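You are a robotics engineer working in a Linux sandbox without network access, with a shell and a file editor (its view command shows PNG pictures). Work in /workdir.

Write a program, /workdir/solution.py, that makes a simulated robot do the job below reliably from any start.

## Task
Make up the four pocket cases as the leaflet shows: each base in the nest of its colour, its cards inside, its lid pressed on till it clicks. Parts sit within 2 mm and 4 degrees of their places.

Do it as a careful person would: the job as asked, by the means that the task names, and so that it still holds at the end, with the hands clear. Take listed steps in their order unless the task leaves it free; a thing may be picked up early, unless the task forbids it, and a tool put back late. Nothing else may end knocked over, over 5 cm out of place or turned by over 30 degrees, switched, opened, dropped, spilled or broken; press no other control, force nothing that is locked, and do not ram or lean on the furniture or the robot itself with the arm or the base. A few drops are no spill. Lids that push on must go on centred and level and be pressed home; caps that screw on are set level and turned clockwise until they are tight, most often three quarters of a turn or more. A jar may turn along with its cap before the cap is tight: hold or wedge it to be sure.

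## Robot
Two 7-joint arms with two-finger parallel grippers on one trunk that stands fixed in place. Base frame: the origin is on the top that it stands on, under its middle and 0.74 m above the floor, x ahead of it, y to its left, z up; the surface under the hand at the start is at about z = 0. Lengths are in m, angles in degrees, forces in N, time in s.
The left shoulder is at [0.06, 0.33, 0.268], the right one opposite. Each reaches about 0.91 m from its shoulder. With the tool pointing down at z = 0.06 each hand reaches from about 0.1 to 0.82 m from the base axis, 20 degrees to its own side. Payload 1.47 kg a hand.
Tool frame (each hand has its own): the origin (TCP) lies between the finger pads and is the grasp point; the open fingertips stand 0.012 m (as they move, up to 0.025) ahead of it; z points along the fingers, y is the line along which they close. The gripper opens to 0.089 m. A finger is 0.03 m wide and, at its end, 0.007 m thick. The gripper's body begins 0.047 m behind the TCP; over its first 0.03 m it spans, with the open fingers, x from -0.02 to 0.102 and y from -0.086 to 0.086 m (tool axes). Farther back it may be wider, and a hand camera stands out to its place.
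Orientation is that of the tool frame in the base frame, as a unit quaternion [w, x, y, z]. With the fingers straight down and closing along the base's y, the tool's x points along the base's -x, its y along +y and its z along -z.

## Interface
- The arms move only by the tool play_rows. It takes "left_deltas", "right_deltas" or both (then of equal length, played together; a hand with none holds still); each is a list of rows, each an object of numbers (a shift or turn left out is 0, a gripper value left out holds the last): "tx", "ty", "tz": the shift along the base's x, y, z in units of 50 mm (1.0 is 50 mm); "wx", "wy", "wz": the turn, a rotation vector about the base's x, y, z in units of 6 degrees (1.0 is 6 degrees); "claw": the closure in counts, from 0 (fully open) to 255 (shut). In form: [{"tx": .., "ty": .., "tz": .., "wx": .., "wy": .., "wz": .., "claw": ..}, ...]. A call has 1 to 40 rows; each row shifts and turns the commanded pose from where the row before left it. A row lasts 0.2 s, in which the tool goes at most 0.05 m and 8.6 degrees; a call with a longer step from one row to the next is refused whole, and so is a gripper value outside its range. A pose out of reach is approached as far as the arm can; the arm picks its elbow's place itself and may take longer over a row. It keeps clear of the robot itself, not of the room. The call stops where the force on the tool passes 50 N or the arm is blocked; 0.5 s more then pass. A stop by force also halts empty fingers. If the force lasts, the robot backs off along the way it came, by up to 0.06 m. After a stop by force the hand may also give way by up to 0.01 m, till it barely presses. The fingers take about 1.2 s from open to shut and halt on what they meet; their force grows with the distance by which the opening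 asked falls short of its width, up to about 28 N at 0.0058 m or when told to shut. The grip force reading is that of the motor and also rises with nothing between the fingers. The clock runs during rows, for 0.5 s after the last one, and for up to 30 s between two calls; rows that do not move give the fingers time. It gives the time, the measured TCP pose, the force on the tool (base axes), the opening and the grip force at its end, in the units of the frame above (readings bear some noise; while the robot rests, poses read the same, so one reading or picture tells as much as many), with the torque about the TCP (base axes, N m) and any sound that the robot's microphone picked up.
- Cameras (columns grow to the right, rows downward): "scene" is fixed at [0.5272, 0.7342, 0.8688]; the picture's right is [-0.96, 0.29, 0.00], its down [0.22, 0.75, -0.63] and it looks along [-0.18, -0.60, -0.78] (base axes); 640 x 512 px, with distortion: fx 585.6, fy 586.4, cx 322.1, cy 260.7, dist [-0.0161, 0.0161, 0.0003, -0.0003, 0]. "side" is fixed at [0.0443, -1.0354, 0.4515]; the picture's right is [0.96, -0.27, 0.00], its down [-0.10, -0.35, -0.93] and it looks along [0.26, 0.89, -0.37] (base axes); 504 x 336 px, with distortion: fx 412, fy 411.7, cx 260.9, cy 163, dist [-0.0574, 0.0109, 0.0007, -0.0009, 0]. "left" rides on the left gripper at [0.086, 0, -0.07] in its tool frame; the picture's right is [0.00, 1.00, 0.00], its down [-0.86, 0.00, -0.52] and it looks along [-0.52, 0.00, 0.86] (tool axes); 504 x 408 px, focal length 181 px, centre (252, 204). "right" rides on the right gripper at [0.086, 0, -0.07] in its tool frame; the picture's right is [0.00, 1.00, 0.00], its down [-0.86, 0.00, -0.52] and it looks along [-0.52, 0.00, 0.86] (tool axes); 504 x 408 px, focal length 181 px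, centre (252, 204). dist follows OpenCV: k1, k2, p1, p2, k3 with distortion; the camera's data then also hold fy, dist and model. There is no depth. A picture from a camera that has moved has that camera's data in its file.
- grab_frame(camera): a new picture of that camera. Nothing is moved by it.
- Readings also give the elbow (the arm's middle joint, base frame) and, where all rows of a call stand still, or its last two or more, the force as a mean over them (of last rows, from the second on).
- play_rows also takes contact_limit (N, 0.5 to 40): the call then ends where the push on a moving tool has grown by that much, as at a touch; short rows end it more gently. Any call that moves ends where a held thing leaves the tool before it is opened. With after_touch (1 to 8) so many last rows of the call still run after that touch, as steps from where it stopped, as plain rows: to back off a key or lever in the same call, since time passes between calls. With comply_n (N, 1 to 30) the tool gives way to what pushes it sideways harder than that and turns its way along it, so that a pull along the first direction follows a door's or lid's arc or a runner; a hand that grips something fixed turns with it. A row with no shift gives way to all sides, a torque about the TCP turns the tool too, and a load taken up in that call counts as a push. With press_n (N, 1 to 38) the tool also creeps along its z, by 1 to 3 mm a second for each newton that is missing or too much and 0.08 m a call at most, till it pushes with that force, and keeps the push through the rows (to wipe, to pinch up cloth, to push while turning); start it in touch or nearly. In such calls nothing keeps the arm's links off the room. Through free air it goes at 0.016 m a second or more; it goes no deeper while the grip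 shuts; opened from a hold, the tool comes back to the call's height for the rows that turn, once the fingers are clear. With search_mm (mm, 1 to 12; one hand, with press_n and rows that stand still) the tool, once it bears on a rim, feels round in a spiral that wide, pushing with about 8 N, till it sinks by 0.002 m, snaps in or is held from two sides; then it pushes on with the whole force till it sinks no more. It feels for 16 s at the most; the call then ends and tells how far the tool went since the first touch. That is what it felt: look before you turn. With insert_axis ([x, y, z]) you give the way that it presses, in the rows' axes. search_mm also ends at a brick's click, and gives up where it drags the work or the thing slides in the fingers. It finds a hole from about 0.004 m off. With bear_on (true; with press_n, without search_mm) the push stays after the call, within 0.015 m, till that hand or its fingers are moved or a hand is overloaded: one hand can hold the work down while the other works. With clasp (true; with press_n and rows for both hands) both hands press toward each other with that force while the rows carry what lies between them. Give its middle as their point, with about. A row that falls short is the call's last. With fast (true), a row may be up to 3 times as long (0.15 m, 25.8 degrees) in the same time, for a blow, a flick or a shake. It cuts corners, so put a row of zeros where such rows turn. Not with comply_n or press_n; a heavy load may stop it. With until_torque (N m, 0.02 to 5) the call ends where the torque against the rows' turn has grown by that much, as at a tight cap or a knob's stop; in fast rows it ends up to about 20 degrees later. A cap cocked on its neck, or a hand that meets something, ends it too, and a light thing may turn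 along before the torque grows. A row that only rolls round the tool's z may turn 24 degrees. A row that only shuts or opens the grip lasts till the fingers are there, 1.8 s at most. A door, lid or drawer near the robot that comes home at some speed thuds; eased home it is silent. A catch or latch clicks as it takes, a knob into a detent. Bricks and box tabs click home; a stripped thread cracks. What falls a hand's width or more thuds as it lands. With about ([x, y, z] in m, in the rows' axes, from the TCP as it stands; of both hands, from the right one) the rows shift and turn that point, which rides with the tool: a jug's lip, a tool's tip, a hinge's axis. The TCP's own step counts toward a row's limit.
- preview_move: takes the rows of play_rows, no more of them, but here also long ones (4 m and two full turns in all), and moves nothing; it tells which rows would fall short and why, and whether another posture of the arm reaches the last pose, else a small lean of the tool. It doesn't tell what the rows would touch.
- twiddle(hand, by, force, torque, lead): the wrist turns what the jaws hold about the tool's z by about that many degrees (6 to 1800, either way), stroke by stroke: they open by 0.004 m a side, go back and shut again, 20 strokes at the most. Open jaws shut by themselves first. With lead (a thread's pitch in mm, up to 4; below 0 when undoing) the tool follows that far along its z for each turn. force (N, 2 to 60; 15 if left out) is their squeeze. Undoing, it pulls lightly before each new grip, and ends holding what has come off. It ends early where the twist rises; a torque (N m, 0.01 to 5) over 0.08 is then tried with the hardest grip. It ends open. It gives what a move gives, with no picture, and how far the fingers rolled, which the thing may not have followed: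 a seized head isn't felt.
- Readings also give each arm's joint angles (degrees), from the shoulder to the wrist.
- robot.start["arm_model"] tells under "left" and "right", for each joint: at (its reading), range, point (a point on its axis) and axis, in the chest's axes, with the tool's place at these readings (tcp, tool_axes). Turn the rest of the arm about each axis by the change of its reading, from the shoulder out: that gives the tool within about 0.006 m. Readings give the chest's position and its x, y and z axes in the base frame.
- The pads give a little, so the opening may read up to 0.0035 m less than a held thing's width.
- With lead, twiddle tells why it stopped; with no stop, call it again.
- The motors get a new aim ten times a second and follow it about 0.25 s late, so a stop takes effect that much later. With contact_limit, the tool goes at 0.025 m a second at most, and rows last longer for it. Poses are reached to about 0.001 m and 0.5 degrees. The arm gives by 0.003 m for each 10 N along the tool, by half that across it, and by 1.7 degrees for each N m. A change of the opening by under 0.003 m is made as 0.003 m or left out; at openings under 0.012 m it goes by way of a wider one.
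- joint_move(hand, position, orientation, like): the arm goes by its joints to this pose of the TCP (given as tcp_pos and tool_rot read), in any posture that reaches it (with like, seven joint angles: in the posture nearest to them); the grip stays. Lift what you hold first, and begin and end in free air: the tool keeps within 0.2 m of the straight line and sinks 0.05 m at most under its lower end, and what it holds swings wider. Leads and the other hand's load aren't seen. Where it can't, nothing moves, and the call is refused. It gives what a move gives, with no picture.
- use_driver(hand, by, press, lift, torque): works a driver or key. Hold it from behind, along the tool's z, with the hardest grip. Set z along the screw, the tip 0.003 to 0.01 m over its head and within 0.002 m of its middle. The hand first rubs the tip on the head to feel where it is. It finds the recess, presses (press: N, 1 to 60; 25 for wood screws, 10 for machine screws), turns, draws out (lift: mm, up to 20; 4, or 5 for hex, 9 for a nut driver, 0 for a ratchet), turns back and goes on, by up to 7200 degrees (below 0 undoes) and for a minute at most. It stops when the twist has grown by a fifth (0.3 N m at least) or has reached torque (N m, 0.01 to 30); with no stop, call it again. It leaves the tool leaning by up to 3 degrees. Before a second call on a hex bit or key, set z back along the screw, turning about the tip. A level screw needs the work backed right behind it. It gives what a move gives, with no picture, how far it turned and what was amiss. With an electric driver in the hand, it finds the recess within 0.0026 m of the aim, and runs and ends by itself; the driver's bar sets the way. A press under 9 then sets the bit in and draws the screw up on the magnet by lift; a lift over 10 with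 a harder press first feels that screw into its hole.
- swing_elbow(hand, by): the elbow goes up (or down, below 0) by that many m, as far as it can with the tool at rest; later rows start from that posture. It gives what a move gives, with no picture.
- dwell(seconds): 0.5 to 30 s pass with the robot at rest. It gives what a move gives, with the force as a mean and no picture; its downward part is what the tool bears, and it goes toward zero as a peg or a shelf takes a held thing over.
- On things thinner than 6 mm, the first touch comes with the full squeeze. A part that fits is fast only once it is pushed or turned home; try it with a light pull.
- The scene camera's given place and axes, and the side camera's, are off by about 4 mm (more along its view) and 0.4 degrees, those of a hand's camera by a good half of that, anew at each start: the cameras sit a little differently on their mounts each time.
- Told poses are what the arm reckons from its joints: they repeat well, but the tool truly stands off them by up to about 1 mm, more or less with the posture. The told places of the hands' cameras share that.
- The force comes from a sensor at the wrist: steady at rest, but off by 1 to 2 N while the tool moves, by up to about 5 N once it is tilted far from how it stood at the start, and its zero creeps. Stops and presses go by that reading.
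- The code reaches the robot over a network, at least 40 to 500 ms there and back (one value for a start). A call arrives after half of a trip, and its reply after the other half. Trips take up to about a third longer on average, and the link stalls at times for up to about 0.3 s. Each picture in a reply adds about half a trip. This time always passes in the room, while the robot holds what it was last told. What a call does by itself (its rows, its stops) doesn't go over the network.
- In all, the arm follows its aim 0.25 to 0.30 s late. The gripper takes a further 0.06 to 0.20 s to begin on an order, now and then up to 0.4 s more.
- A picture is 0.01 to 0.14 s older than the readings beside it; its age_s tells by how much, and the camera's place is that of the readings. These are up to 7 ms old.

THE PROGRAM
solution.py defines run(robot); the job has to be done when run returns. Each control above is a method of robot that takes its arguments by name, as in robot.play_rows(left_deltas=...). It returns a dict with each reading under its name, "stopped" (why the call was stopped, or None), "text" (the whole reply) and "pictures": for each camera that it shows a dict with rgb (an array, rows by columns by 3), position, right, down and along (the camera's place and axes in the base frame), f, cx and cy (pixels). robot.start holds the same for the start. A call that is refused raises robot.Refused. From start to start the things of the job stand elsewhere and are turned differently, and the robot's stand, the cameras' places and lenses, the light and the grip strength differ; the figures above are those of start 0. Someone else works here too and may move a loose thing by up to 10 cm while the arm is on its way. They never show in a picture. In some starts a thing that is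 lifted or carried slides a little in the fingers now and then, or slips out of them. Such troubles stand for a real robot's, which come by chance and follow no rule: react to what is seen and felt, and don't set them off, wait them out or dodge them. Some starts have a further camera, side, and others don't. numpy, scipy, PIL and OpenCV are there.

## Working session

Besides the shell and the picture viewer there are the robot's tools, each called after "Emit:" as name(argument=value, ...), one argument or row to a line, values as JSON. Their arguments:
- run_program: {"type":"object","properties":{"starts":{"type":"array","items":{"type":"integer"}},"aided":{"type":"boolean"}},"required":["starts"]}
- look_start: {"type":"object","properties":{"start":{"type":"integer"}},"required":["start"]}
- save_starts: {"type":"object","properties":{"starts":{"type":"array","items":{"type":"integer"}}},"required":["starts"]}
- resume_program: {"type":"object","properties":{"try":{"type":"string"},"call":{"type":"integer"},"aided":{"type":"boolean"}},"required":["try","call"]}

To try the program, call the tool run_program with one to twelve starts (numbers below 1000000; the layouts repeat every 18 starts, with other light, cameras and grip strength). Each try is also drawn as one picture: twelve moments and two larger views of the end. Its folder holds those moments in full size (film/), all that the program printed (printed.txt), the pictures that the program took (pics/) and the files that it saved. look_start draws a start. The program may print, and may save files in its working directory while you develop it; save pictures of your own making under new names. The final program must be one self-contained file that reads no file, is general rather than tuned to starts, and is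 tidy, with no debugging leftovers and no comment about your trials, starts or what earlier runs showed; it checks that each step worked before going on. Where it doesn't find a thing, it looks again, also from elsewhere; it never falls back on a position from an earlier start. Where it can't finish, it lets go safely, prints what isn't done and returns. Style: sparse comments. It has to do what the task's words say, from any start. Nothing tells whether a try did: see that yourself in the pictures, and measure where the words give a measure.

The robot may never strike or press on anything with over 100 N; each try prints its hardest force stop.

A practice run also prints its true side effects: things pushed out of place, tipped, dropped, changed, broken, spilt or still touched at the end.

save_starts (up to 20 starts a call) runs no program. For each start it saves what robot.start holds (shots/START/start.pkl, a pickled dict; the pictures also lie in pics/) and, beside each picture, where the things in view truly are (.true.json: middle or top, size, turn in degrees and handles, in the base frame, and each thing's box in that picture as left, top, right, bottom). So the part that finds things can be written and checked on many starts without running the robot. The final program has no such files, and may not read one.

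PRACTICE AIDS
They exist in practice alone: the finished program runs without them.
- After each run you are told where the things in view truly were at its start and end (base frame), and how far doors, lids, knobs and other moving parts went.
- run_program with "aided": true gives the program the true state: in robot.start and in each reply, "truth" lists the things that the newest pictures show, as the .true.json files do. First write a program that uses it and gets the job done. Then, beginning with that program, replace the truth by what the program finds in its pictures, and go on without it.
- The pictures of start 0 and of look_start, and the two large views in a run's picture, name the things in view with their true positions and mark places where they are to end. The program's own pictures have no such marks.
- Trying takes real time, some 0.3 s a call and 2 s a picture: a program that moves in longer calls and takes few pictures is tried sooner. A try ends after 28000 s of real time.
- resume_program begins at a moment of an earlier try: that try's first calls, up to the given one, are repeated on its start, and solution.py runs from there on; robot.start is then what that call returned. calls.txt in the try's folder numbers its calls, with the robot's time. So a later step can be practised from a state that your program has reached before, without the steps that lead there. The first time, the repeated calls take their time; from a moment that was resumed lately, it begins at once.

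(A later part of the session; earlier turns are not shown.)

```bash
cd /workdir && cat src/c_arm.py src/d_bench.py src/z_dev.py
```

```text
# ---------------------------------------------------------------- arms

class Trouble(Exception):
    """A step didn't work, and may be tried again."""


class FellShort(Trouble):
    """An arm couldn't get to a pose."""


class NotFound(Trouble):
    """A thing isn't to be seen anywhere."""


class Jammed(Trouble):
    """A part won't go into its place."""


Box = namedtuple("Box", "pose size radius", defaults=(0,))
Load = namedtuple("Load", "shape colour pose width origin lie view support", defaults=(0, None, FLAT, None, 0))

ROBOT_BOXES = [Box(frame(*shoulder), (0, 0, height), radius) for shoulder in SHOULDERS.values()
               for height, radius in ((0.33, 0.048), (0.012, 0.064))]
ROBOT_BOXES += [Box(frame(), (0, 0, 0.05), 0.048), Box(frame(-0.03), (0.17, 0.05, 0.12), 0.008),
                Box(frame(-0.1), (0.16, 0, 0.6), 0.025)]


def clearance(points, boxes):
    """The least gap between the points and the boxes, which reach down to the table and have round corners."""
    least = np.full(points.shape[:-2], np.inf)
    for pose, size, radius in boxes:
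        local = transform(np.linalg.inv(pose), points)
        beyond = np.abs(local[..., :2]) - np.array(size[:2]) / 2
        beside = np.linalg.norm(np.maximum(beyond, 0), axis=-1) + np.minimum(beyond.max(axis=-1), 0) - radius
        least = np.minimum(least, np.maximum(beside, local[..., 2] - size[2]).min(axis=-1))
    return least


def hand_points(opening):
    """Points on the surface of fingers, gripper, camera and wrist."""
    inner, tip = opening / 2, -fingertip(opening)
    fingers = [grid(np.linspace(-0.015, 0.015, 4), (-inner - out, inner + out), [tip + up])
               for out, up in ((0, 0), (0.007, 0), (0.011, 0.015), (0.017, 0.035), (0.034, 0.05))]
    wrist = [circle(0.05, z, 10) for z in (0.15, 0.2, 0.25)]
    body = [grid((-0.03, 0.03), np.linspace(-0.07, 0.07, 5), (0.047, 0.1)),
            grid((-0.015, 0.015), (-0.086, 0.086), (0.047, 0.075)),
            grid((-0.07, -0.105), (-0.02, 0.02), (0.055, 0.095)), grid([0.062], (-0.02, 0.02), (0.07, 0.12))]
    return np.vstack(fingers + wrist + body)


def part_points(shape):
    outline = np.vstack(rectangle(0, 0, *shape.size[:2], 0, (5, 3)))[:, :3]
    return np.vstack([outline, corners(shape.size)])


def raised(pose, height):
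    return frame(z=height) @ pose


def drawn_up(hand, height):
    """The hand's pose that much higher, in the plane of its fingers."""
    way = np.cross(hand[:3, 1], np.cross((0, 0, 1), hand[:3, 1]))
    return frame(*way * height / way[2]) @ hand


def steps_between(poses):
    """The shifts and turns that lead from each pose to the next, in the base's axes."""
    turns = Rotation.from_matrix(poses[1:, :3, :3] @ np.swapaxes(poses[:-1, :3, :3], 1, 2))
    return np.diff(poses[:, :3, 3], axis=0), turns.as_rotvec(degrees=True)


def effort(shifts, turns, stride=STRIDE):
    """How many rows each step needs."""
    return np.maximum(np.linalg.norm(shifts, axis=1) / stride, np.linalg.norm(turns, axis=1) / TURN_STRIDE)


def as_row(shift, turn):
    return dict(zip(("tx", "ty", "tz", "wx", "wy", "wz"), np.r_[shift / 0.05, turn / 6].tolist()))


def claw(opening):
    return int(np.clip(round(255 * (1 - opening / FULL_OPENING)), 0, 255))


class Arm:
    """One arm with its gripper and camera. A stance gives a pose as seen from the shoulder: the wrist's
    bearing and distance, the TCP's height, and the hand's twist from that bearing, pitch and roll."""

    def __init__(self, robot, side):
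        self.robot, self.side, self.shoulder = robot, side, SHOULDERS[side]
        self.outward = np.sign(self.shoulder[1])
        self.mount, self.table, self.jig, self.sightings = np.zeros(6), None, None, []
        self.load, self.clicks = None, 0
        self.read(robot.start)
        self.aim = self.pose

    def read(self, reply):
        self.pose = frame(*reply[f"{self.side}_tcp_pos"])
        self.pose[:3, :3] = Rotation.from_quat(np.roll(reply[f"{self.side}_tool_rot"], -1)).as_matrix()
        self.pose = self.pose @ HAND_TO_TOOL
        self.opening = reply[f"{self.side}_opening"]
        self.joints = reply[f"{self.side}_joint angles"]
        self.clicks += "snap" in str(reply.get("heard"))

    def view(self, reply=None):
        reply = reply or self.robot.grab_frame(camera=self.side)
        view = View(reply["pictures"][self.side], self.pose, self.opening, self.mount, self.table)
        self.table = view.table
        return view

    def stance(self, pose):
        wrist = pose[:2, 3] + WRIST * pose[:2, 2] - self.shoulder
        bearing = np.degrees(np.arctan2(wrist[1], wrist[0]))
        yaw, pitch, roll = Rotation.from_matrix(pose[:3, :3]).as_euler("ZYX", degrees=True)
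        twist = (yaw - bearing) % 360
        if pose is self.aim:
            by_joint = 180 + self.outward * self.joints[6]
            twist = by_joint + wrap(twist - by_joint)
        return np.array([bearing, np.linalg.norm(wrist), pose[2, 3], twist, pitch, roll])

    def poses(self, stances):
        bearing, distance, z, twist, pitch, roll = np.array(stances, float).T
        poses = np.tile(np.eye(4), (len(z), 1, 1))
        poses[:, :3, :3] = Rotation.from_euler("ZYX", np.c_[bearing + twist, pitch, roll], degrees=True).as_matrix()
        wrists = self.shoulder + distance[:, None] * np.c_[np.cos(bearing * DEG), np.sin(bearing * DEG)]
        poses[:, :3, 3] = np.c_[wrists - WRIST * poses[:, :2, 2], z]
        return poses

    def across(self, poses):
        """How far the wrist is from the other arm's shoulder."""
        return np.linalg.norm(poses[..., :2, 3] + WRIST * poses[..., :2, 2] - self.shoulder * (1, -1), axis=-1)

    def strain(self, pose, caution=0):
        """How awkward the pose is for this arm; infinite if it is out of reach, or within caution of that."""
        bearing, distance, z, twist = self.stance(pose)[:4]
        reach = np.hypot(distance, z + WRIST * pose[2, 2] - SHOULDER_HEIGHT)
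        across = self.across(pose)
        if min(0.69 - reach, distance - 0.182, across - 0.14) < caution or abs(twist - 180) > 166 or abs(bearing) > 135:
            return np.inf
        cramp = (max(0.26 - distance, 0) / 0.03) ** 2 + (max(0.26 - across, 0) / 0.036) ** 2
        return cramp + max(reach - 0.56, 0) * 25 + max(abs(twist - 180) - 145, 0) / 8

    def points(self, opening=None, load=None):
        points, load = hand_points(self.opening if opening is None else opening), load or self.load
        return np.vstack([points, transform(load.pose, part_points(load.shape))]) if load else points

    def sweep(self, start, end):
        """Poses from one stance to another, a row apart."""
        rough = self.poses(np.linspace(start, end, 13))
        count = int(np.ceil(12 * effort(*steps_between(rough)).max() * 1.02))
        return self.poses(np.linspace(start, end, max(count, 1) + 1)[1:])

    def routes(self, start, goal, points, boxes):
        """Clear ways between two poses that go round the shoulder, the lowest and most direct first.
        Beside the other arm's shoulder the hand stays low, and comes and goes along its own arm."""
        first, last = self.stance(start), self.stance(goal)
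        tall = [box for box in boxes if box.size[2] > 0.06]
        margin = min(0.012, clearance(transform(np.array([start, goal]), points), tall).min() - 0.002)
        boxes = [box if box.size[2] > 0.06 else box._replace(pose=raised(box.pose, 0.016 - margin)) for box in boxes]
        nearest = 0.26 if np.abs(first - last)[[0, 3, 4]].max() > 12 else 0
        across = self.across(np.array([start, goal]))
        berth, cramped = min(0.19, *across) - 0.003, across < 0.21
        levels = np.unique(np.maximum((0, 0.08, 0.092, 0.105, 0.14, 0.22, 0.33), min(first[2], last[2])))
        for level, distance in itertools.product(levels, (None, 0.3, 0.22, 0.42)):
            keys = np.array([first, first, last, last])
            keys[1:3, 1] = distance or np.clip(keys[1:3, 1], nearest, np.where(cramped, 0.46, 1))
            keys[1:3, 2] = np.maximum(keys[1:3, 2], level)
            keys[::3, 2] = np.maximum(keys[::3, 2], np.where(cramped, min(level, 0.08), level))
            keys = [first, *keys, last]
            legs = [self.sweep(a, b) if np.any(a != b) else np.zeros((0, 4, 4)) for a, b in zip(keys, keys[1:])]
            middle = np.concatenate([self.poses(keys[1:2]), *legs[1:-1]])
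            if self.across(middle).min() > berth and clearance(transform(middle, points), boxes).min() >= margin:
                yield np.concatenate([*legs, [goal]])

    def route(self, *wishes):
        return next(self.routes(*wishes), None)

    def allows(self, *paths):
        """Whether the robot says that the arm can follow these paths from where it is."""
        keys = [path[np.unique(np.linspace(0, len(path) - 1, 36 // len(paths)).round().astype(int))] for path in paths]
        rows = [as_row(*step) for step in zip(*steps_between(np.concatenate([[self.aim], *keys])))]
        try:
            text = self.robot.preview_move(**{f"{self.side}_deltas": rows})["text"]
        except self.robot.Refused:
            return False
        if "fall short" in text: say("  preview:", text[:230])  #D
        return "fall short" not in text

    def play(self, rows, **options):
        try:
            reply = self.robot.play_rows(**{f"{self.side}_deltas": rows}, **options)
        except self.robot.Refused as refusal:
            raise Trouble(f"the {self.side} arm refused a move: {refusal}")
        self.read(reply)
        if reply.get("stopped") or reply.get("heard"): say("   ", self.side, str(reply.get("stopped")).replace(": the force on the tool changed by as much as was asked; the commanded pose now lies on the row's line, as far along as the tool got", " F")[:200], reply.get("heard"), self.pose[:3, 3], reply[self.side + "_ft_force"])  #D
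        if self.load and not self.holds():
            self.aim = self.pose
            raise Trouble("it slipped out of the fingers")
        return reply

    def rows_along(self, path, stride=STRIDE):
        shifts, turns = steps_between(np.concatenate([[self.aim], path]))
        counts = np.ceil(effort(shifts, turns, stride) - 1e-4).astype(int)
        return [as_row(shift / count, turn / count) for shift, turn, count in zip(shifts, turns, counts)
                for _ in range(count)]

    def follow(self, path, opening=None):
        """Follows the path. Where the arm can't, it backs off a little."""
        start, rows = self.aim, self.rows_along(path) + [{}]
        if opening is not None and abs(opening - self.opening) > 0.002:
            rows[0]["claw"] = claw(opening)
        for first in range(0, len(rows), 40):
            reply = self.play(rows[first:first + 40])
            stopped = reply.get("stopped") or "out of reach" in reply["text"] and first + 40 < len(rows)
            if stopped:
                break
        miss = to_vector(relative(path[-1], self.pose))
        if not stopped and np.linalg.norm(miss[:3]) < 0.004 and np.linalg.norm(miss[3:]) < 2 * DEG:
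            self.aim = path[-1] @ from_vector(0.3 * miss)
            return
        self.aim = self.pose
        passed = np.argmin(np.linalg.norm((path - self.pose) * (0.2, 0.2, 0.2, 1), axis=(1, 2)))
        self.play(self.rows_along([*path[:passed][::-1], start][:3])[:39] + [{}])
        self.aim = self.pose
        raise FellShort(f"the {self.side} arm didn't get there")

    def straighten(self):
        """Brings the elbow back over the line from shoulder to wrist, as it drifts aside in long moves."""
        try:
            if abs(self.joints[2]) > 22:
                self.read(self.robot.swing_elbow(hand=self.side, by=0.3))
            if abs(self.joints[2]) > 22:
                bearing, _, _, twist, _, _ = self.stance(self.aim)
                like = np.array(self.joints) * (0, 1, 0, 1, 0, 1, 0)
                like[[0, 6]] = -self.outward * bearing, self.outward * (twist - 180)
                turn = Rotation.from_matrix((self.aim @ HAND_TO_TOOL)[:3, :3]).as_quat()
                self.read(self.robot.joint_move(hand=self.side, position=self.aim[:3, 3].tolist(),
                                                orientation=np.roll(turn, 1).tolist(), like=like.tolist()))
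        except self.robot.Refused:
            pass

    def move(self, pose, opening=None):
        self.follow(pose[None], opening)

    def rise(self, height):
        """Draws the hand up by that much, or as far as it can."""
        goal = drawn_up(self.aim, height)
        self.play(self.rows_along([goal]) + [{}])
        self.aim = goal if abs(self.pose[2, 3] - goal[2, 3]) < 0.004 else self.pose

    def travel(self, goal, boxes, opening=None):
        """Goes to the goal by the first clear route, or failing that by one that the robot allows."""
        for attempt in range(3):
            routes = self.routes(self.aim, goal, self.points(max(self.opening, opening or 0)), boxes)
            path = next((path for path in itertools.islice(routes, max(attempt - 1, 0), 12)
                         if attempt == 0 or self.allows(path)), None)
            if path is None:
                break
            try:
                self.follow(path, opening)
            except FellShort:
                self.straighten()
                continue
            if not self.load:
                self.straighten()
            return
        raise FellShort(f"there is no way there for the {self.side} arm")

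    def lower(self, z, force, stride, by_way_of=()):
        """Goes straight down to z or till it meets that force, and tells whether it did."""
        top = by_way_of[-1] if by_way_of else self.aim
        goal = raised(top, z - top[2, 3])
        rows = self.rows_along([*by_way_of, goal], max(stride, (top[2, 3] - z) / 30))
        touched = bool(self.play(rows + [{}], contact_limit=force).get("stopped"))
        self.aim = raised(goal, self.pose[2, 3] - z) if touched else goal
        return touched

    def set_opening(self, opening):
        self.play([{"claw": claw(opening)}])

    def holds(self):
        return self.load is not None and self.opening > min(self.load.width, self.load.shape.grip) - 0.007

# ---------------------------------------------------------------- what lies where

class Thing:
    """A loose part, as the pictures so far have shown it."""

    def __init__(self, colour, lie=FLAT):
        self.colour, self.lie, self.weight, self.lid_evidence = colour, lie, 0, 0
        self.fits, self.seen_in = None, None

    def update(self, fits, weight, view):
        if LID in fits:
            self.lid_evidence += weight ** 2 * (fits[LID].score - fits[BASE].score)
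        if weight > min(0.5 * self.weight, 1.5):
            for shape in {BASE, LID} & set(self.fits or ()):
                if abs(wrap(heading(fits[shape].pose) - heading(self.fits[shape].pose))) > 90:
                    fits[shape] = fits[shape]._replace(pose=fits[shape].pose @ frame(yaw=180))
            self.fits, self.weight, self.seen_in = fits, weight, view

    @property
    def stray(self):
        return self.lie in (ASKEW, ON_SIDE)

    @property
    def shape(self):
        return PACK if PACK in self.fits else LID if self.lid_evidence > 0 else BASE

    @property
    def pose(self):
        return self.fits[self.shape].pose

    @property
    def box(self):
        shape = LID if self.shape is BASE and not self.stray else self.shape
        return Box(self.pose, (SIDEWAYS[shape] if self.lie == ON_SIDE else shape).size)


def box_corners(box):
    return transform(box.pose, (corners(box.size)[:, None] + circle(box.radius, 0, 12)).reshape(-1, 3))


class Bench:
    """The jig with its cases, the leaflet, and the loose parts."""

    def __init__(self, jig, leaflet):
        self.jig = jig
        self.cases = {colour: [] for colour in NESTS}
        self.things = []
        self.leaflet = [Box(leaflet @ frame(pitch=LEAFLET_LEAN) @ frame(0.03), (0.06, LEAFLET_WIDTH, LEAFLET_SLANT)),
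                        Box(leaflet @ frame(0.125), (0.15, LEAFLET_WIDTH, 0.07))]
        self.wall = Box(jig @ frame(relative(jig, leaflet)[0, 3] + 0.23 + 0.25), (0.5, 3, 1))
        self.table_marks = [*SHOULDERS.values(), leaflet[:2, 3]]
        spots = grid(np.arange(-0.06, 0.85, 0.03), np.arange(-0.9, 0.91, 0.03), [0.015])
        self.ground = spots[self.may_hold(spots) & (clearance(spots[:, None], self.fixed()) > 0.02)]
        self.unseen = np.ones(len(self.ground), bool)

    def may_hold(self, points):
        """Whether a loose part can lie there: before the wall, and within an arm's reach."""
        reach = np.min([np.linalg.norm(points[:, :2] - shoulder, axis=1) for shoulder in SHOULDERS.values()], axis=0)
        return (reach < 0.8) & (points[:, 0] > -0.08) & (clearance(points[:, None], [self.wall]) > 0)

    def case_boxes(self):
        return [Box(self.jig @ frame(*NESTS[colour], shape.seat), shape.size)
                for colour, case in self.cases.items() for shape in case]

    def stray_boxes(self):
        return [thing.box for thing in self.things if thing.stray]

    def tall(self):
        return ROBOT_BOXES + [self.wall] + [box._replace(radius=0.008) for box in self.leaflet]

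    def fixed(self):
        return self.tall() + self.case_boxes() + [Box(self.jig, JIG_SIZE), Box(self.jig, (0.026, 0.27, 0.008))]

    def in_the_way(self):
        """What a travelling hand keeps clear of: a loose part may have come to lie anywhere."""
        return self.tall() + self.case_boxes() + self.stray_boxes() + [Box(frame(), (4, 4, LID.size[2]))]

    def on_jig(self, pose, shape):
        """Whether a part at that pose reaches over the jig's edge."""
        return clearance(transform(pose, part_points(shape)), [Box(self.jig, JIG_SIZE)]) < -0.004

    def around(self, thing=None):
        return self.fixed() + [other.box for other in self.things if other is not thing]

    def note(self, shape, colour, pose, lie):
        """Records a part whose place is known."""
        thing, fits = Thing(colour, lie), {kind: Fit(pose, None, 1, kind is shape) for kind in shapes_of(colour)}
        thing.update(fits, 10 if thing.stray else 1.5, None)
        self.things.append(thing)

    def forget(self, colour, place):
        self.things = [thing for thing in self.things
                       if thing.colour != colour or np.linalg.norm(thing.pose[:2, 3] - place) > 0.055]

    def wanted(self, colour):
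        """The shapes of this colour that are still to be put in."""
        if colour in NESTS:
            return [shape for shape in shapes_of(colour) if shape not in self.cases[colour]]
        return [PACK for case in NESTS if CARDS[case] == colour and PACK not in self.cases[case]]

    def best(self, colour):
        things = sorted((thing for thing in self.things if thing.colour == colour), key=lambda thing: -thing.weight)
        return things[:len(self.wanted(colour))]

    def find(self, shape, colour):
        things = sorted(self.best(colour), key=lambda thing: thing.lid_evidence)
        if things and len(things) == len(self.wanted(colour)):
            return things[-1 if shape is LID else 0]
        return next((thing for thing in things if thing.shape is shape), None)

    def all_found(self):
        return all(len(self.best(colour)) == len(self.wanted(colour)) for colour in COLOUR_NAMES)

    def on_table(self, points):
        """Whether each set of points lies between places that are known to be table."""
        hull = ConvexHull(self.table_marks).equations
        return np.all(points[..., :2] @ hull[:, :2].T + hull[:, 2] < 0.02, axis=(-1, -2))

    def observe(self, view, covers):
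        """Takes in what the view shows of the loose parts. covers are outlines of what else is in view."""
        boxes = ROBOT_BOXES + self.leaflet + self.case_boxes() + self.stray_boxes() + [Box(self.jig, JIG_SIZE)]
        ignored = np.any([view.cover(points) for points in [*map(box_corners, boxes), *covers]], axis=0)
        hidden = ignored | view.blocked

        def visible(pose):
            return np.mean(~view.at(hidden, transform(pose, part_points(PACK) + (0, 0, 0.01)), True), axis=-1)

        def distance(points):
            return np.linalg.norm(points - view.camera[:3, 3], axis=-1)

        for colour in filter(self.wanted, COLOUR_NAMES):
            unmatched = [thing for thing in self.things if thing.colour == colour and not thing.stray]
            for fits in find_parts(view, colour, ignored):
                pose, _, support, _ = max(fits.values(), key=lambda fit: fit.score)
                place = pose[None, :3, 3]
                if not self.may_hold(place)[0] or clearance(place, self.fixed()) < 0.012 or support < 0.25:
                    continue
                thing = min(unmatched, key=lambda thing: apart(thing.pose, pose), default=None)
                if thing is None or apart(thing.pose, pose) > 0.04:
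                    thing = Thing(colour)
                    self.things.append(thing)
                else:
                    unmatched.remove(thing)
                thing.update(fits, support * visible(pose) ** 2 / distance(place[0]), view)
                if thing.seen_in is view and thing.weight > 1.5:
                    self.table_marks.append(pose[:2, 3])
            for thing in unmatched:
                if visible(thing.pose) > 0.6 and distance(thing.pose[:3, 3]) < 0.45 and (
                        distance(thing.pose[:3, 3]) < 0.25
                        or colour_match(view, thing.pose[None], thing.shape, colour)[0][0] < 0.2):
                    self.things.remove(thing)
        self.things = [thing for thing in self.things if thing in self.best(thing.colour) or thing.seen_in is view]
        spots = from_vector(np.c_[self.ground * (1, 1, 0), np.zeros((len(self.ground), 3))])
        self.unseen &= (visible(spots) < 0.9) | (distance(self.ground) > 0.55)

import pickle, time, os
np.set_printoptions(suppress=True, legacy="1.25")
LOG = []
JITTER = 0
CLOCK = [0.0, time.time()]
import builtins
SAID = []
def say(*a):
    line = " ".join(map(str, ("[%d %.0f]" % (len(LOG), CLOCK[0]), *a))); SAID.append(line)
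    if __name__ == "main": builtins.print(line)
def print(*a):
    SAID.append(" ".join(map(str, a)))
    if "made up" not in SAID[-1] or __name__ == "main": builtins.print(SAID[-1][:150])
def brief(T, k=1):
    e = Rotation.from_matrix(T[:3, :3]).as_euler("ZYX", degrees=True)
    f = "%.4f %.4f %.4f" if k == 1 else "%.1f %.1f %.1f"
    return "(" + f % tuple(T[:3, 3] * k) + " | %.1f %.1f %.1f)" % tuple(e)
class Logged:
    def __init__(s, r):
        s.r = r; s.start = r.start; s.Refused = r.Refused; LOG.clear(); CLOCK[1] = time.time()
    def __getattr__(s, n):
        def call(**k):
            try: o = getattr(s.r, n)(**k)
            except s.r.Refused as e:
                LOG.append((n, k, str(e))); raise
            LOG.append((n, k, o)); CLOCK[0] = o.get("time_s", CLOCK[0])
            return o
        return call
    def save(s):
        say("real time %.0f cpu %.0f" % (time.time() - CLOCK[1], time.process_time()))
        if type(s.r).__name__ not in ("Mock", "Replay") and __name__ != "main": pickle.dump((dict(s.start), LOG), open("log.pkl", "wb")); open("say.txt", "w").write("\n".join(SAID) + "\n")
```

```bash
cd /workdir && cat src/b_vision.py
```

```text
# ---------------------------------------------------------------- pictures

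def table_colour(rgb, where, known):
    """The commonest colour among the given pixels, or its present shade if it is known."""
    pixels = rgb[where] + 1
    tints = np.log(pixels[:, ::2] / pixels[:, 1:2])
    if known is None:
        counts, *bins = np.histogram2d(*tints.T, bins=60, range=((0.1, 0.7), (-0.7, -0.1)))
        peak = np.unravel_index(cv2.GaussianBlur(counts, (0, 0), 2).argmax(), counts.shape)
        tint = np.array([bins[0][peak[0]], bins[1][peak[1]]])
    else:
        tint = np.log(known[::2] / known[1])
    alike = pixels[np.abs(tints - tint).max(axis=1) < 0.09]
    if len(alike) < 1500:
        return known
    colour = np.median(alike, axis=0) if known is None else known
    return colour * np.percentile(alike[:, 1], 60) / colour[1]


def label_colours(rgb):
    """Names each pixel of a picture that has been balanced on the table."""
    hue, saturation, value = cv2.split(cv2.cvtColor(rgb, cv2.COLOR_RGB2HSV))
    hue = (hue + 60) % 360 - 60
    labels = np.full(hue.shape, OTHER, np.uint8)
    labels[(saturation < 0.17) | (value < 36)] = BLACK
    labels[(saturation < 0.17) & (value > 145)] = WHITE
    for label, low, high, least, most, bright in (
            (TABLE, 12, 40, 0.28, 0.70, 36), (BOARD, 30, 65, 0.13, 0.40, 120), (BAND, 29, 41, 0.42, 0.80, 105),
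            (RED, -8, 10, 0.33, 1, 24), (PINK, -55, -8, 0.12, 0.65, 70), (YELLOW, 41, 65, 0.45, 1, 60),
            (GREEN, 95, 155, 0.20, 1, 0), (TEAL, 155, 200, 0.20, 1, 50), (BLUE, 205, 250, 0.25, 1, 0)):
        labels[(hue >= low) & (hue < high) & (saturation > least) & (saturation <= most)
               & (value > bright) & (value * saturation > 9)] = label
    return labels


class View:
    """A hand camera's picture, with the pose it was taken from and its pixels named by colour."""

    def __init__(self, picture, hand, opening, mount, table):
        self.rgb = np.asarray(picture["rgb"], np.float32)
        self.focal = picture["f"]
        self.centre = np.array([picture["cx"], picture["cy"]]) - 0.5
        # The camera's axes are told more finely than the tool's, its place less finely.
        axes = Rotation.from_matrix(np.array([picture[k] for k in ("right", "down", "along")]).T).as_matrix()
        on_hand = frame(*CAMERA_PLACE, pitch=-CAMERA_TILT) @ frame(yaw=90, roll=180)
        self.hand = hand.copy()
        self.hand[:3, :3] = axes @ on_hand[:3, :3].T
        self.told = self.hand @ on_hand
        self.camera = self.told @ from_vector(mount)
        self.blocked = self.finger_mask(opening)
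        rows, columns = np.indices(self.blocked.shape)
        spots = self.onto_plane(np.dstack([columns, rows]), 0)
        nearby = (np.abs(spots[..., 0] - 0.33) < 0.35) & (np.abs(spots[..., 1]) < 0.7)
        smooth = cv2.GaussianBlur(self.rgb, (0, 0), 0.8)
        self.table = table_colour(smooth, nearby & ~self.blocked, table)
        shade = np.median(smooth, axis=(0, 1)) + 1 if self.table is None else self.table
        self.labels = label_colours((smooth * (np.array([100, 75, 57]) / shade)).astype(np.float32))
        self.labels[self.blocked] = HIDDEN
        across, down = (cv2.Sobel(np.sqrt(smooth + 4), cv2.CV_32F, dx, 1 - dx) for dx in (1, 0))
        self.gradients = np.dstack([np.sum(a * b, axis=2) * ~self.blocked
                                    for a, b in ((across, across), (across, down), (down, down))])

    def finger_mask(self, opening):
        mask = np.zeros(self.rgb.shape[:2], bool)
        mask[int(0.8 * len(mask)):] = True
        inner, tip = opening / 2, -fingertip(opening)
        pad = ((inner, tip), (inner + 0.007, tip), (inner, tip + 0.04), (inner + 0.014, tip + 0.04))
        link = ((inner, tip + 0.035), (inner + 0.016, tip + 0.032), (inner + 0.034, tip + 0.05),
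                (0.06, 0.075), (0.02, 0.075))
        for side, (outline, half) in itertools.product((-1, 1), ((pad, 0.015), (link, 0.010))):
            points = np.array([(x, side * y, z) for x in (-half, half) for y, z in outline])
            mask |= self.cover(transform(self.hand, points), 3)
        return mask

    def project(self, points):
        local = (points - self.camera[:3, 3]) @ self.camera[:3, :3]
        return local[..., :2] / np.maximum(local[..., 2:], 0.005) * self.focal + self.centre

    def onto_plane(self, pixels, z):
        flat = (pixels - self.centre) / self.focal
        rays = flat @ self.camera[:3, :2].T + self.camera[:3, 2]
        return self.camera[:3, 3] + rays * (z - self.camera[2, 3]) / np.minimum(rays[..., 2:], -0.01)

    def cover(self, points, margin=0):
        """The pixels within the outline of these points."""
        mask = np.zeros(self.rgb.shape[:2], np.uint8)
        depth = (points - self.camera[:3, 3]) @ self.camera[:3, 2] - 0.01
        ahead, behind = points[depth > 0], points[depth <= 0]
        shares = depth[depth > 0, None] / (depth[depth > 0, None] - depth[depth <= 0])
        cuts = ahead[:, None] + (behind - ahead[:, None]) * shares[..., None]
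        if len(ahead):
            pixels = self.project(np.vstack([ahead, cuts.reshape(-1, 3)]))
            cv2.fillConvexPoly(mask, cv2.convexHull(np.round(pixels).astype(np.int32)), 1)
        return cv2.dilate(mask, np.ones((2 * margin + 1,) * 2, np.uint8)) > 0

    def at(self, image, points, outside):
        column, row = np.moveaxis(np.round(self.project(points)).astype(int), -1, 0)
        inside = (row >= 3) & (row < image.shape[0] - 3) & (column >= 3) & (column < image.shape[1] - 3)
        return np.where(inside, image[row * inside, column * inside], outside)

    def label(self, points):
        return self.at(self.labels, points, HIDDEN)

    def blobs(self, mask, z, smallest, largest):
        """The patches of the mask whose area on the plane at z is within bounds, as points on that plane."""
        mask = cv2.morphologyEx(mask.astype(np.uint8), cv2.MORPH_OPEN, np.ones((2, 2), np.uint8))
        count, patches, stats, _ = cv2.connectedComponentsWithStats(mask, connectivity=4)
        for index in range(1, count):
            if stats[index, cv2.CC_STAT_AREA] >= 25:
                points = self.onto_plane(np.argwhere(patches == index)[:, ::-1], z)
                depth = (points - self.camera[:3, 3]) @ self.camera[:3, 2]
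                area = np.sum(depth ** 3) / (self.focal ** 2 * (self.camera[2, 3] - z))
                if smallest < area < largest:
                    yield points

    def normals(self, pose, rows):
        pixels = self.project(transform(pose, rows[:, :3]))
        along = self.project(transform(pose, rows[:, :3] + 1e-5 * rows[:, 3:])) - pixels
        return along[:, ::-1] * (1, -1) / np.linalg.norm(along, axis=1, keepdims=True)

    def edge_strength(self, points, normals):
        """From 0 to 1, how plainly the picture shows an edge with that normal at each point."""
        gradients = cv2.remap(self.gradients, self.project(points).astype(np.float32), None, cv2.INTER_LINEAR)
        nx, ny = normals.T
        slope = np.sqrt(np.abs(np.sum(gradients * np.c_[nx * nx, 2 * nx * ny, ny * ny], axis=-1)))
        return slope / (slope + 6)

    def edges_across(self, pixels, normals, reach):
        """How far along each normal the strongest nearby edge lies, and whether there is one."""
        steps = np.arange(-reach - 2, reach + 2.01, 0.25)
        lines = pixels[:, None] + normals[:, None] * steps[:, None]
        along = (normals[:, ::-1] * (-1, 1))[:, None]
        profiles = sum(cv2.remap(self.rgb, (lines + k * along).astype(np.float32), None, cv2.INTER_LINEAR)
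                       for k in (-1, 0, 1)) / 3
        slope = 4 * np.linalg.norm(gaussian_filter1d(profiles, 2.4, axis=1, order=1), axis=2)
        peaks = (slope >= np.roll(slope, 1, axis=1)) & (slope >= np.roll(slope, -1, axis=1))
        weight = slope * peaks * (np.abs(steps) <= reach) * np.exp(-0.5 * (steps / reach) ** 2)
        best = np.clip(weight.argmax(axis=1), 2, len(steps) - 3)
        before, peak, after = (slope[np.arange(len(best)), best + k] for k in (-2, 0, 2))
        fraction = np.clip(0.5 * (before - after) / np.minimum(before - 2 * peak + after, -1e-6), -1, 1)
        return steps[best] + 0.5 * fraction, weight.max(axis=1) > 2.5


# ---------------------------------------------------------------- fitting models to pictures

Fit = namedtuple("Fit", "pose information support score", defaults=(0,))
NO_FIT = Fit(None, None, 0)


def climb(score, poses, spread, rounds=6, count=250):
    """Random search for the pose of best score, from the given poses on."""
    random = np.random.default_rng(0)
    for step in range(rounds):
        best = poses[np.argsort(-score(poses))[:12]]
        changes = from_vector(random.normal(size=(count, 6)) * spread * 0.7 ** step)
        poses = np.concatenate([best, best[random.integers(len(best), size=count)] @ changes])
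    return poses[np.argmax(score(poses))]


def segment(start, end, count):
    """Rows of point and direction along an edge, short of its ends."""
    start, end = np.array(start, float), np.array(end, float)
    points = start + (end - start) * np.linspace(0, 1, count + 2)[1:-1, None]
    return np.hstack([points, np.tile((end - start) / np.linalg.norm(end - start), (count, 1))])


def rectangle(x, y, length, width, z, counts):
    ring = [(x + a * length / 2, y + b * width / 2, z) for a, b in ((-1, -1), (1, -1), (1, 1), (-1, 1))]
    return [segment(ring[i], ring[(i + 1) % 4], counts[i % 2]) for i in range(4)]


def dot_edges(eye):
    radial = circle(1, 0, 20)
    return np.vstack([np.hstack([radial * DOT_RADIUS + (x, y, NEST_FLOOR), np.cross((0, 0, 1), radial)])
                      for x, y in NESTS.values()])


def jig_edges(eye):
    edges = rectangle(0, 0, *JIG_SIZE, (30, 30))
    for x, y in NESTS.values():
        edges += rectangle(x, np.sign(y) * STRIPE_Y, *STRIPE_SIZE, JIG_SIZE[2], (14, 2))
    return np.vstack([*edges, dot_edges(eye)])


def part_edges(shape, eye):
    """The part's outline as seen from the eye, and the plain edges within it."""
    edges = []
    insets, heights = np.array(shape.profile).T
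    for axis, side in itertools.product((0, 1), (-1, 1)):
        beyond = side * eye[axis] - shape.size[axis] / 2
        levels = [shape.profile[np.argmax((-beyond - insets) / np.maximum(eye[2] - heights, MM))]]
        slant = beyond / max(eye[2], MM)
        levels += shape.near_edges if slant > 0.1 else shape.far_edges if slant < -0.4 else ()
        for inset, height in levels:
            ends = np.full((2, 3), float(height))
            ends[:, axis] = side * (shape.size[axis] / 2 - inset)
            ends[:, 1 - axis] = np.array([-1, 1]) * (shape.size[1 - axis] / 2 - 0.004)
            edges.append(segment(*ends, (24 if axis else 18) // (1 if (inset, height) == levels[0] else 2)))
    if shape is PACK:
        edges += [segment((x, -0.022, PACK.size[2]), (x, 0.022, PACK.size[2]), 12) for x in BAND_X]
    return np.vstack(edges)


def fit_edges(views, pose, edges, spread, reaches=(3, 2, 1.5), covers=(), change=(0, 0, 0, 0, 0, 0)):
    """Refines a pose against the pictures' edges. covers are outlines that stand in front of the thing."""
    masks = [np.any([view.blocked] + [view.cover(points, 3) for points in covers], axis=0) for view in views]
    change = np.array(change, float)
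    nudges = from_vector(np.eye(6) * 1e-5)
    for reach in reaches:
        now = pose @ from_vector(change)
        slopes, offsets, seen = [np.zeros((0, 6))], [np.zeros(0)], 0
        for view, mask in zip(views, masks):
            rows = edges(relative(now, view.camera)[:3, 3])
            rows = rows[~view.at(mask, transform(now, rows[:, :3]), True)]
            if len(rows) < 2:
                continue
            pixels = view.project(transform(now, rows[:, :3]))
            normals = view.normals(now, rows)
            offset, found = view.edges_across(pixels, normals, reach)
            moved = view.project(transform(now @ nudges, rows[:, :3])) - pixels
            slopes.append((np.sum(moved * normals, axis=2).T / 1e-5)[found])
            offsets.append(offset[found])
            seen += len(rows)
        slopes, offsets, step = np.vstack(slopes), np.concatenate(offsets), np.zeros(6)
        for scale in np.geomspace(reach, max(0.35, reach / 5), 6):
            weights = 1 / (1 + ((offsets - slopes @ step) / scale) ** 2)
            information = slopes.T @ (slopes * weights[:, None]) + np.diag(spread ** -2)
            step = np.linalg.solve(information, slopes.T @ (weights * offsets) - change / spread ** 2)
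        change += step
    support = np.sum(np.exp(-0.5 * ((offsets - slopes @ step) / 0.5) ** 2)) / max(seen, 30)
    return Fit(pose @ from_vector(change), information, support)


def fit_jig(view, guess):
    """The empty jig's pose from a rough guess; the dots come first, as straight edges can be confused."""
    rough = [fit_edges([view], guess @ frame(*shift), dot_edges, slack(8, 8, 3, 0.3, 0.3, 3), (10, 7, 4, 2)).pose
             for shift in ((0, 0, 0), *circle(0.008, 0, 4))]
    return max((fit_edges([view], pose, jig_edges, slack(5, 5, 5, 1, 1, 1), (3, 2, 1.5)) for pose in rough),
               key=lambda fit: fit.support)


def colour_match(view, poses, shape, colour):
    """For each pose, the shares of the part's area that do and don't show its colour, and the shares
    of a ring round it that show that colour and that show table or jig."""
    length, width, height = shape.size
    xs, ys = np.linspace(-1, 1, 10) * (length / 2 - 0.003), np.linspace(-1, 1, 5) * (width / 2 - 0.003)
    area = grid(xs, ys, [height])
    if shape is not PACK:
        area = np.vstack([area, grid(xs[::3], ys[::2], [0.002])])
    banded = (shape.name == PACK.name) & (area[:, 0] > BAND_X[0]) & (area[:, 0] < BAND_X[1])
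    labels = view.label(transform(poses, area))
    right = labels == np.where(banded, BAND, colour)
    wrong = ~right & ~np.isin(labels, (HIDDEN, OTHER, BLACK, WHITE))
    ring = np.vstack(rectangle(0, 0, length + 0.008, width + 0.008, 0, (9, 6)))
    eyes = np.einsum("nij,ni->nj", poses[:, :3, :3], view.camera[:3, 3] - poses[:, :3, 3])
    faces_away = np.sum((eyes[:, None] - ring[:, :3]) * np.cross(ring[:, 3:], (0, 0, 1)), axis=2) < 0
    around = view.label(transform(poses, ring[:, :3] + faces_away[..., None] * (0, 0, height)))
    return (right.mean(axis=1), wrong.mean(axis=1), np.mean(around == colour, axis=1),
            np.isin(around, (TABLE, BOARD)).mean(axis=1))


def colour_score(views, poses, shape, colour):
    matches = (colour_match(view, poses, shape, colour) for view in views)
    return sum(right - wrong - spill for right, wrong, spill, _ in matches) / len(views)


def fit_part(views, pose, shape, colour, spread, effort=300):
    """Searches round the pose for the best match of edges and colour, and refines it."""
    rows = [part_edges(shape, relative(pose, view.camera)[:3, 3]) for view in views]
    normals = [view.normals(pose, edges) for view, edges in zip(views, rows)]

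    def score(poses):
        strength = np.mean([view.edge_strength(transform(poses, edges[:, :3]), across).mean(axis=1)
                            for view, edges, across in zip(views, rows, normals)], axis=0)
        return strength + 0.3 * colour_score(views, poses, shape, colour)

    changes = np.random.default_rng(0).normal(size=(4 * effort, 6)) * spread
    changes *= np.linspace(0, 1, len(changes))[:, None] ** 0.5
    best = climb(score, pose @ from_vector(changes), 0.3 * spread, 5, effort)
    fit = fit_edges(views, pose, lambda eye: part_edges(shape, eye), spread, (1.5, 1.25, 1),
                    change=to_vector(relative(pose, best)))
    return fit._replace(score=score(fit.pose[None])[0])


def shows(view, pose, shape, colour):
    right, wrong, spill, ground = (share[0] for share in colour_match(view, pose[None], shape, colour))
    return right > 0.5 and wrong < 0.25 and spill < 0.3 and ground > 0.25


def is_blank(view, pose):
    """Whether the pack's upper face lacks the name that is printed on its top card."""
    face = transform(pose, grid(np.linspace(-0.036, 0, 37), np.linspace(0.004, 0.019, 16), [PACK.size[2]]))
    ink, paper = np.percentile(view.at(view.rgb.sum(axis=2), face, 0), (5, 75))
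    say("  print %.2f" % (ink / (paper + 1)))  #D
    return ink > 0.76 * paper


def poses_over(points, z, count=400):
    """Level poses of any heading, spread over the points."""
    random = np.random.default_rng(0)
    vectors = np.zeros((count, 6))
    vectors[:, :2] = points[random.integers(len(points), size=count), :2]
    vectors[:, 2] = z
    vectors[:, 5] = random.uniform(-np.pi, np.pi, count)
    return from_vector(vectors)


def shapes_of(colour):
    return (BASE, LID) if colour in NESTS else (PACK,)


def find_parts(view, colour, ignored):
    """Parts of this colour that lie flat on the table, each as a fit for every shape it may have."""
    shapes = shapes_of(colour)
    area = shapes[0].size[0] * shapes[0].size[1]
    mask = (view.labels == colour) & ~ignored
    found = []
    for points in view.blobs(mask, 0.015, 0.25 * area, 6 * area):
        for _ in range(2):
            if len(points) < 25 or min(np.linalg.norm(points[0, :2] - s) for s in SHOULDERS.values()) > 0.9:
                break
            pose = climb(lambda poses: colour_score([view], poses, shapes[-1], colour),
                         poses_over(points, 0), slack(8, 8, 0, 0, 0, 14))
            if not shows(view, pose, shapes[-1], colour):
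                break
            found.append({shape: fit_part([view], pose, shape, colour, slack(5, 4, 0.3, 0.03, 0.03, 3), 120)
                          for shape in shapes})
            rest = points[~view.at(view.cover(transform(pose, corners(shapes[-1].size)), 3), points, True)]
            points = rest if len(rest) > 0.2 * len(points) else []
    return found


def find_stray(views, spots, shape, colour):
    """The best fit of a part at one of these spots that may lie askew, from views of several sides."""
    def score(poses):
        return colour_score(views, poses, shape, colour)

    def refine(pose):
        return fit_part(views, pose, shape, colour, slack(3, 3, 4, 6, 5, 4), 200)

    spots = spots[sum((view.label(spots) == colour for view in views), np.zeros(len(spots))) > len(views) / 2]
    if len(views) < 2 or len(spots) < 5:
        return NO_FIT
    guesses = poses_over(spots, np.linspace(0, 0.035, 1500), 1500)
    guesses, fits = guesses[np.argsort(-score(guesses))], []
    while len(guesses) and len(fits) < 3:
        alike = (np.linalg.norm(guesses[:, :2, 3] - guesses[0, :2, 3], axis=1) < 0.03) & (
            np.abs(guesses[:, :3, 0] @ guesses[0, :3, 0]) > 0.8)
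        fits.append(refine(climb(score, guesses[alike], slack(7, 7, 6, 10, 8, 10), 8)))
        guesses = guesses[~alike]
    for y, pitch, roll in ((5, 0, 12), (-5, 0, 12), (5, 0, -12), (-5, 0, -12), (0, 8, 0), (0, -8, 0), (0, 0, 0)):
        fits.append(refine(max(fits, key=lambda fit: fit.score).pose @ frame(0, y * MM, 0, 0, pitch, roll)))
    best = max(fits, key=lambda fit: fit.score)
    say("  stray" if shape in ORDER else "  side", brief(best.pose), "score %.2f sup %.2f" % (best.score, best.support))  #D
    return best if best.score > 0.62 and best.pose[2, 3] > -0.006 and tilt(best.pose) < 50 else NO_FIT


def find_jig(views):
    """The jig's pose, from pairs of its coloured dots or stripes."""
    marks, wanted = [], []
    for colour, (x, y) in NESTS.items():
        stripe = grid(x + np.linspace(-0.034, 0.034, 6), [np.sign(y) * STRIPE_Y], [JIG_SIZE[2]])
        dot = grid((x - 0.011, x + 0.011), (y - 0.011, y + 0.011), [NEST_FLOOR])
        marks += [stripe, dot]
        wanted += [colour] * (len(stripe) + len(dot))
    marks += [grid((-0.118, 0, 0.118), np.linspace(-0.09, 0.09, 5), [JIG_SIZE[2]])]
    marks, wanted = np.vstack(marks), np.array(wanted + [BOARD] * 15)

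    def score(view, poses):
        labels = view.label(transform(poses, marks))
        return np.mean(np.where(labels == wanted, 1, -0.5 * (labels != HIDDEN)), axis=1)

    found = []
    for view in views:
        spots = [(colour, points[:, :2].mean(axis=0)) for colour in NESTS
                 for points in view.blobs(view.labels == colour, 0.012, 0.0005, 0.002)]
        guesses = []
        for ((first, p), (second, q)), on_stripes in itertools.product(itertools.combinations(spots, 2), (0, 1)):
            a, b = (np.array(NESTS[c]) * (1, STRIPE_Y / 0.052 if on_stripes else 1) for c in (first, second))
            if first != second and abs(np.linalg.norm(q - p) - np.linalg.norm(b - a)) < 0.012:
                yaw = np.degrees(np.arctan2(*(q - p)[::-1]) - np.arctan2(*(b - a)[::-1]))
                guesses.append(frame(*(p + q) / 2, yaw=yaw) @ frame(*-(a + b) / 2))
        if guesses:
            pose = climb(lambda poses: score(view, poses), np.array(guesses), slack(4, 4, 0, 0, 0, 2), 4, 100)
            found.append((score(view, pose[None])[0], view, pose))
    best, view, pose = max(found, key=lambda entry: entry[0], default=(0, None, None))
    if best < 0.4:
        return None
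    return fit_edges([view], pose, jig_edges, slack(9, 9, 0.01, 0.001, 0.001, 3), (4, 3, 2)).pose


def find_leaflet(views, jig):
    """The middle of the leaflet's lower edge, with x pointing away from the jig."""
    half = LEAFLET_WIDTH / 2
    face = frame(pitch=LEAFLET_LEAN)
    along, up = np.linspace(-half, half, 22)[1:-1], np.linspace(0.01, 0.1, 8)
    margin = transform(face, np.vstack([grid([0], along, [0.005, 0.011]), grid([0], (0.006 - half, half - 0.006), up)]))
    beyond = np.vstack([grid([-0.007], along, [0]), transform(face, grid([0], (-half - 0.01, half + 0.01), up))])

    def score(poses):
        total = 0
        for view in views:
            inner, outer = view.label(transform(poses, margin)), view.label(transform(poses, beyond))
            total += np.mean((inner == WHITE) + 0.7 * (inner == BLACK) - (inner == TABLE), axis=1)
            total += np.mean((outer == TABLE) * 1.0 - (outer == WHITE) - 0.7 * (outer == BLACK), axis=1)
        return total

    guesses = grid(np.arange(0.13, 0.4, 0.008), np.arange(-0.3, 0.31, 0.04), np.arange(-24, 25, 4) * DEG)
    poses = jig @ from_vector(np.insert(guesses, [2, 2, 2], 0, axis=1))
    pose = climb(score, poses, slack(4, 15, 0, 0, 0, 2))
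    return pose if score(pose[None])[0] > 1 else None


def calibrate(sightings, jig, mount):
    """The jig's pose and the camera's offset on its mount that best explain one hand's views of the jig."""
    scatter = np.diag(slack(0.4, 0.4, 0.4, 0.06, 0.06, 0.06) ** 2)
    weights = [np.linalg.cholesky(np.linalg.inv(np.linalg.inv(information) + scatter)).T
               for _, _, information in sightings]

    def errors(x):
        place = frame(x[0], x[1], yaw=x[2] / DEG)
        misses = [weight @ to_vector(relative(place, told @ from_vector(x[3:]) @ seen))
                  for weight, (told, seen, _) in zip(weights, sightings)]
        return np.concatenate(misses + [x[3:] / slack(3, 3, 3, 0.4, 0.4, 0.4)])

    x = least_squares(errors, np.r_[jig[:2, 3], heading(jig) * DEG, mount], x_scale=MM, loss="soft_l1", f_scale=2).x
    return frame(x[0], x[1], yaw=x[2] / DEG), x[3:]
```

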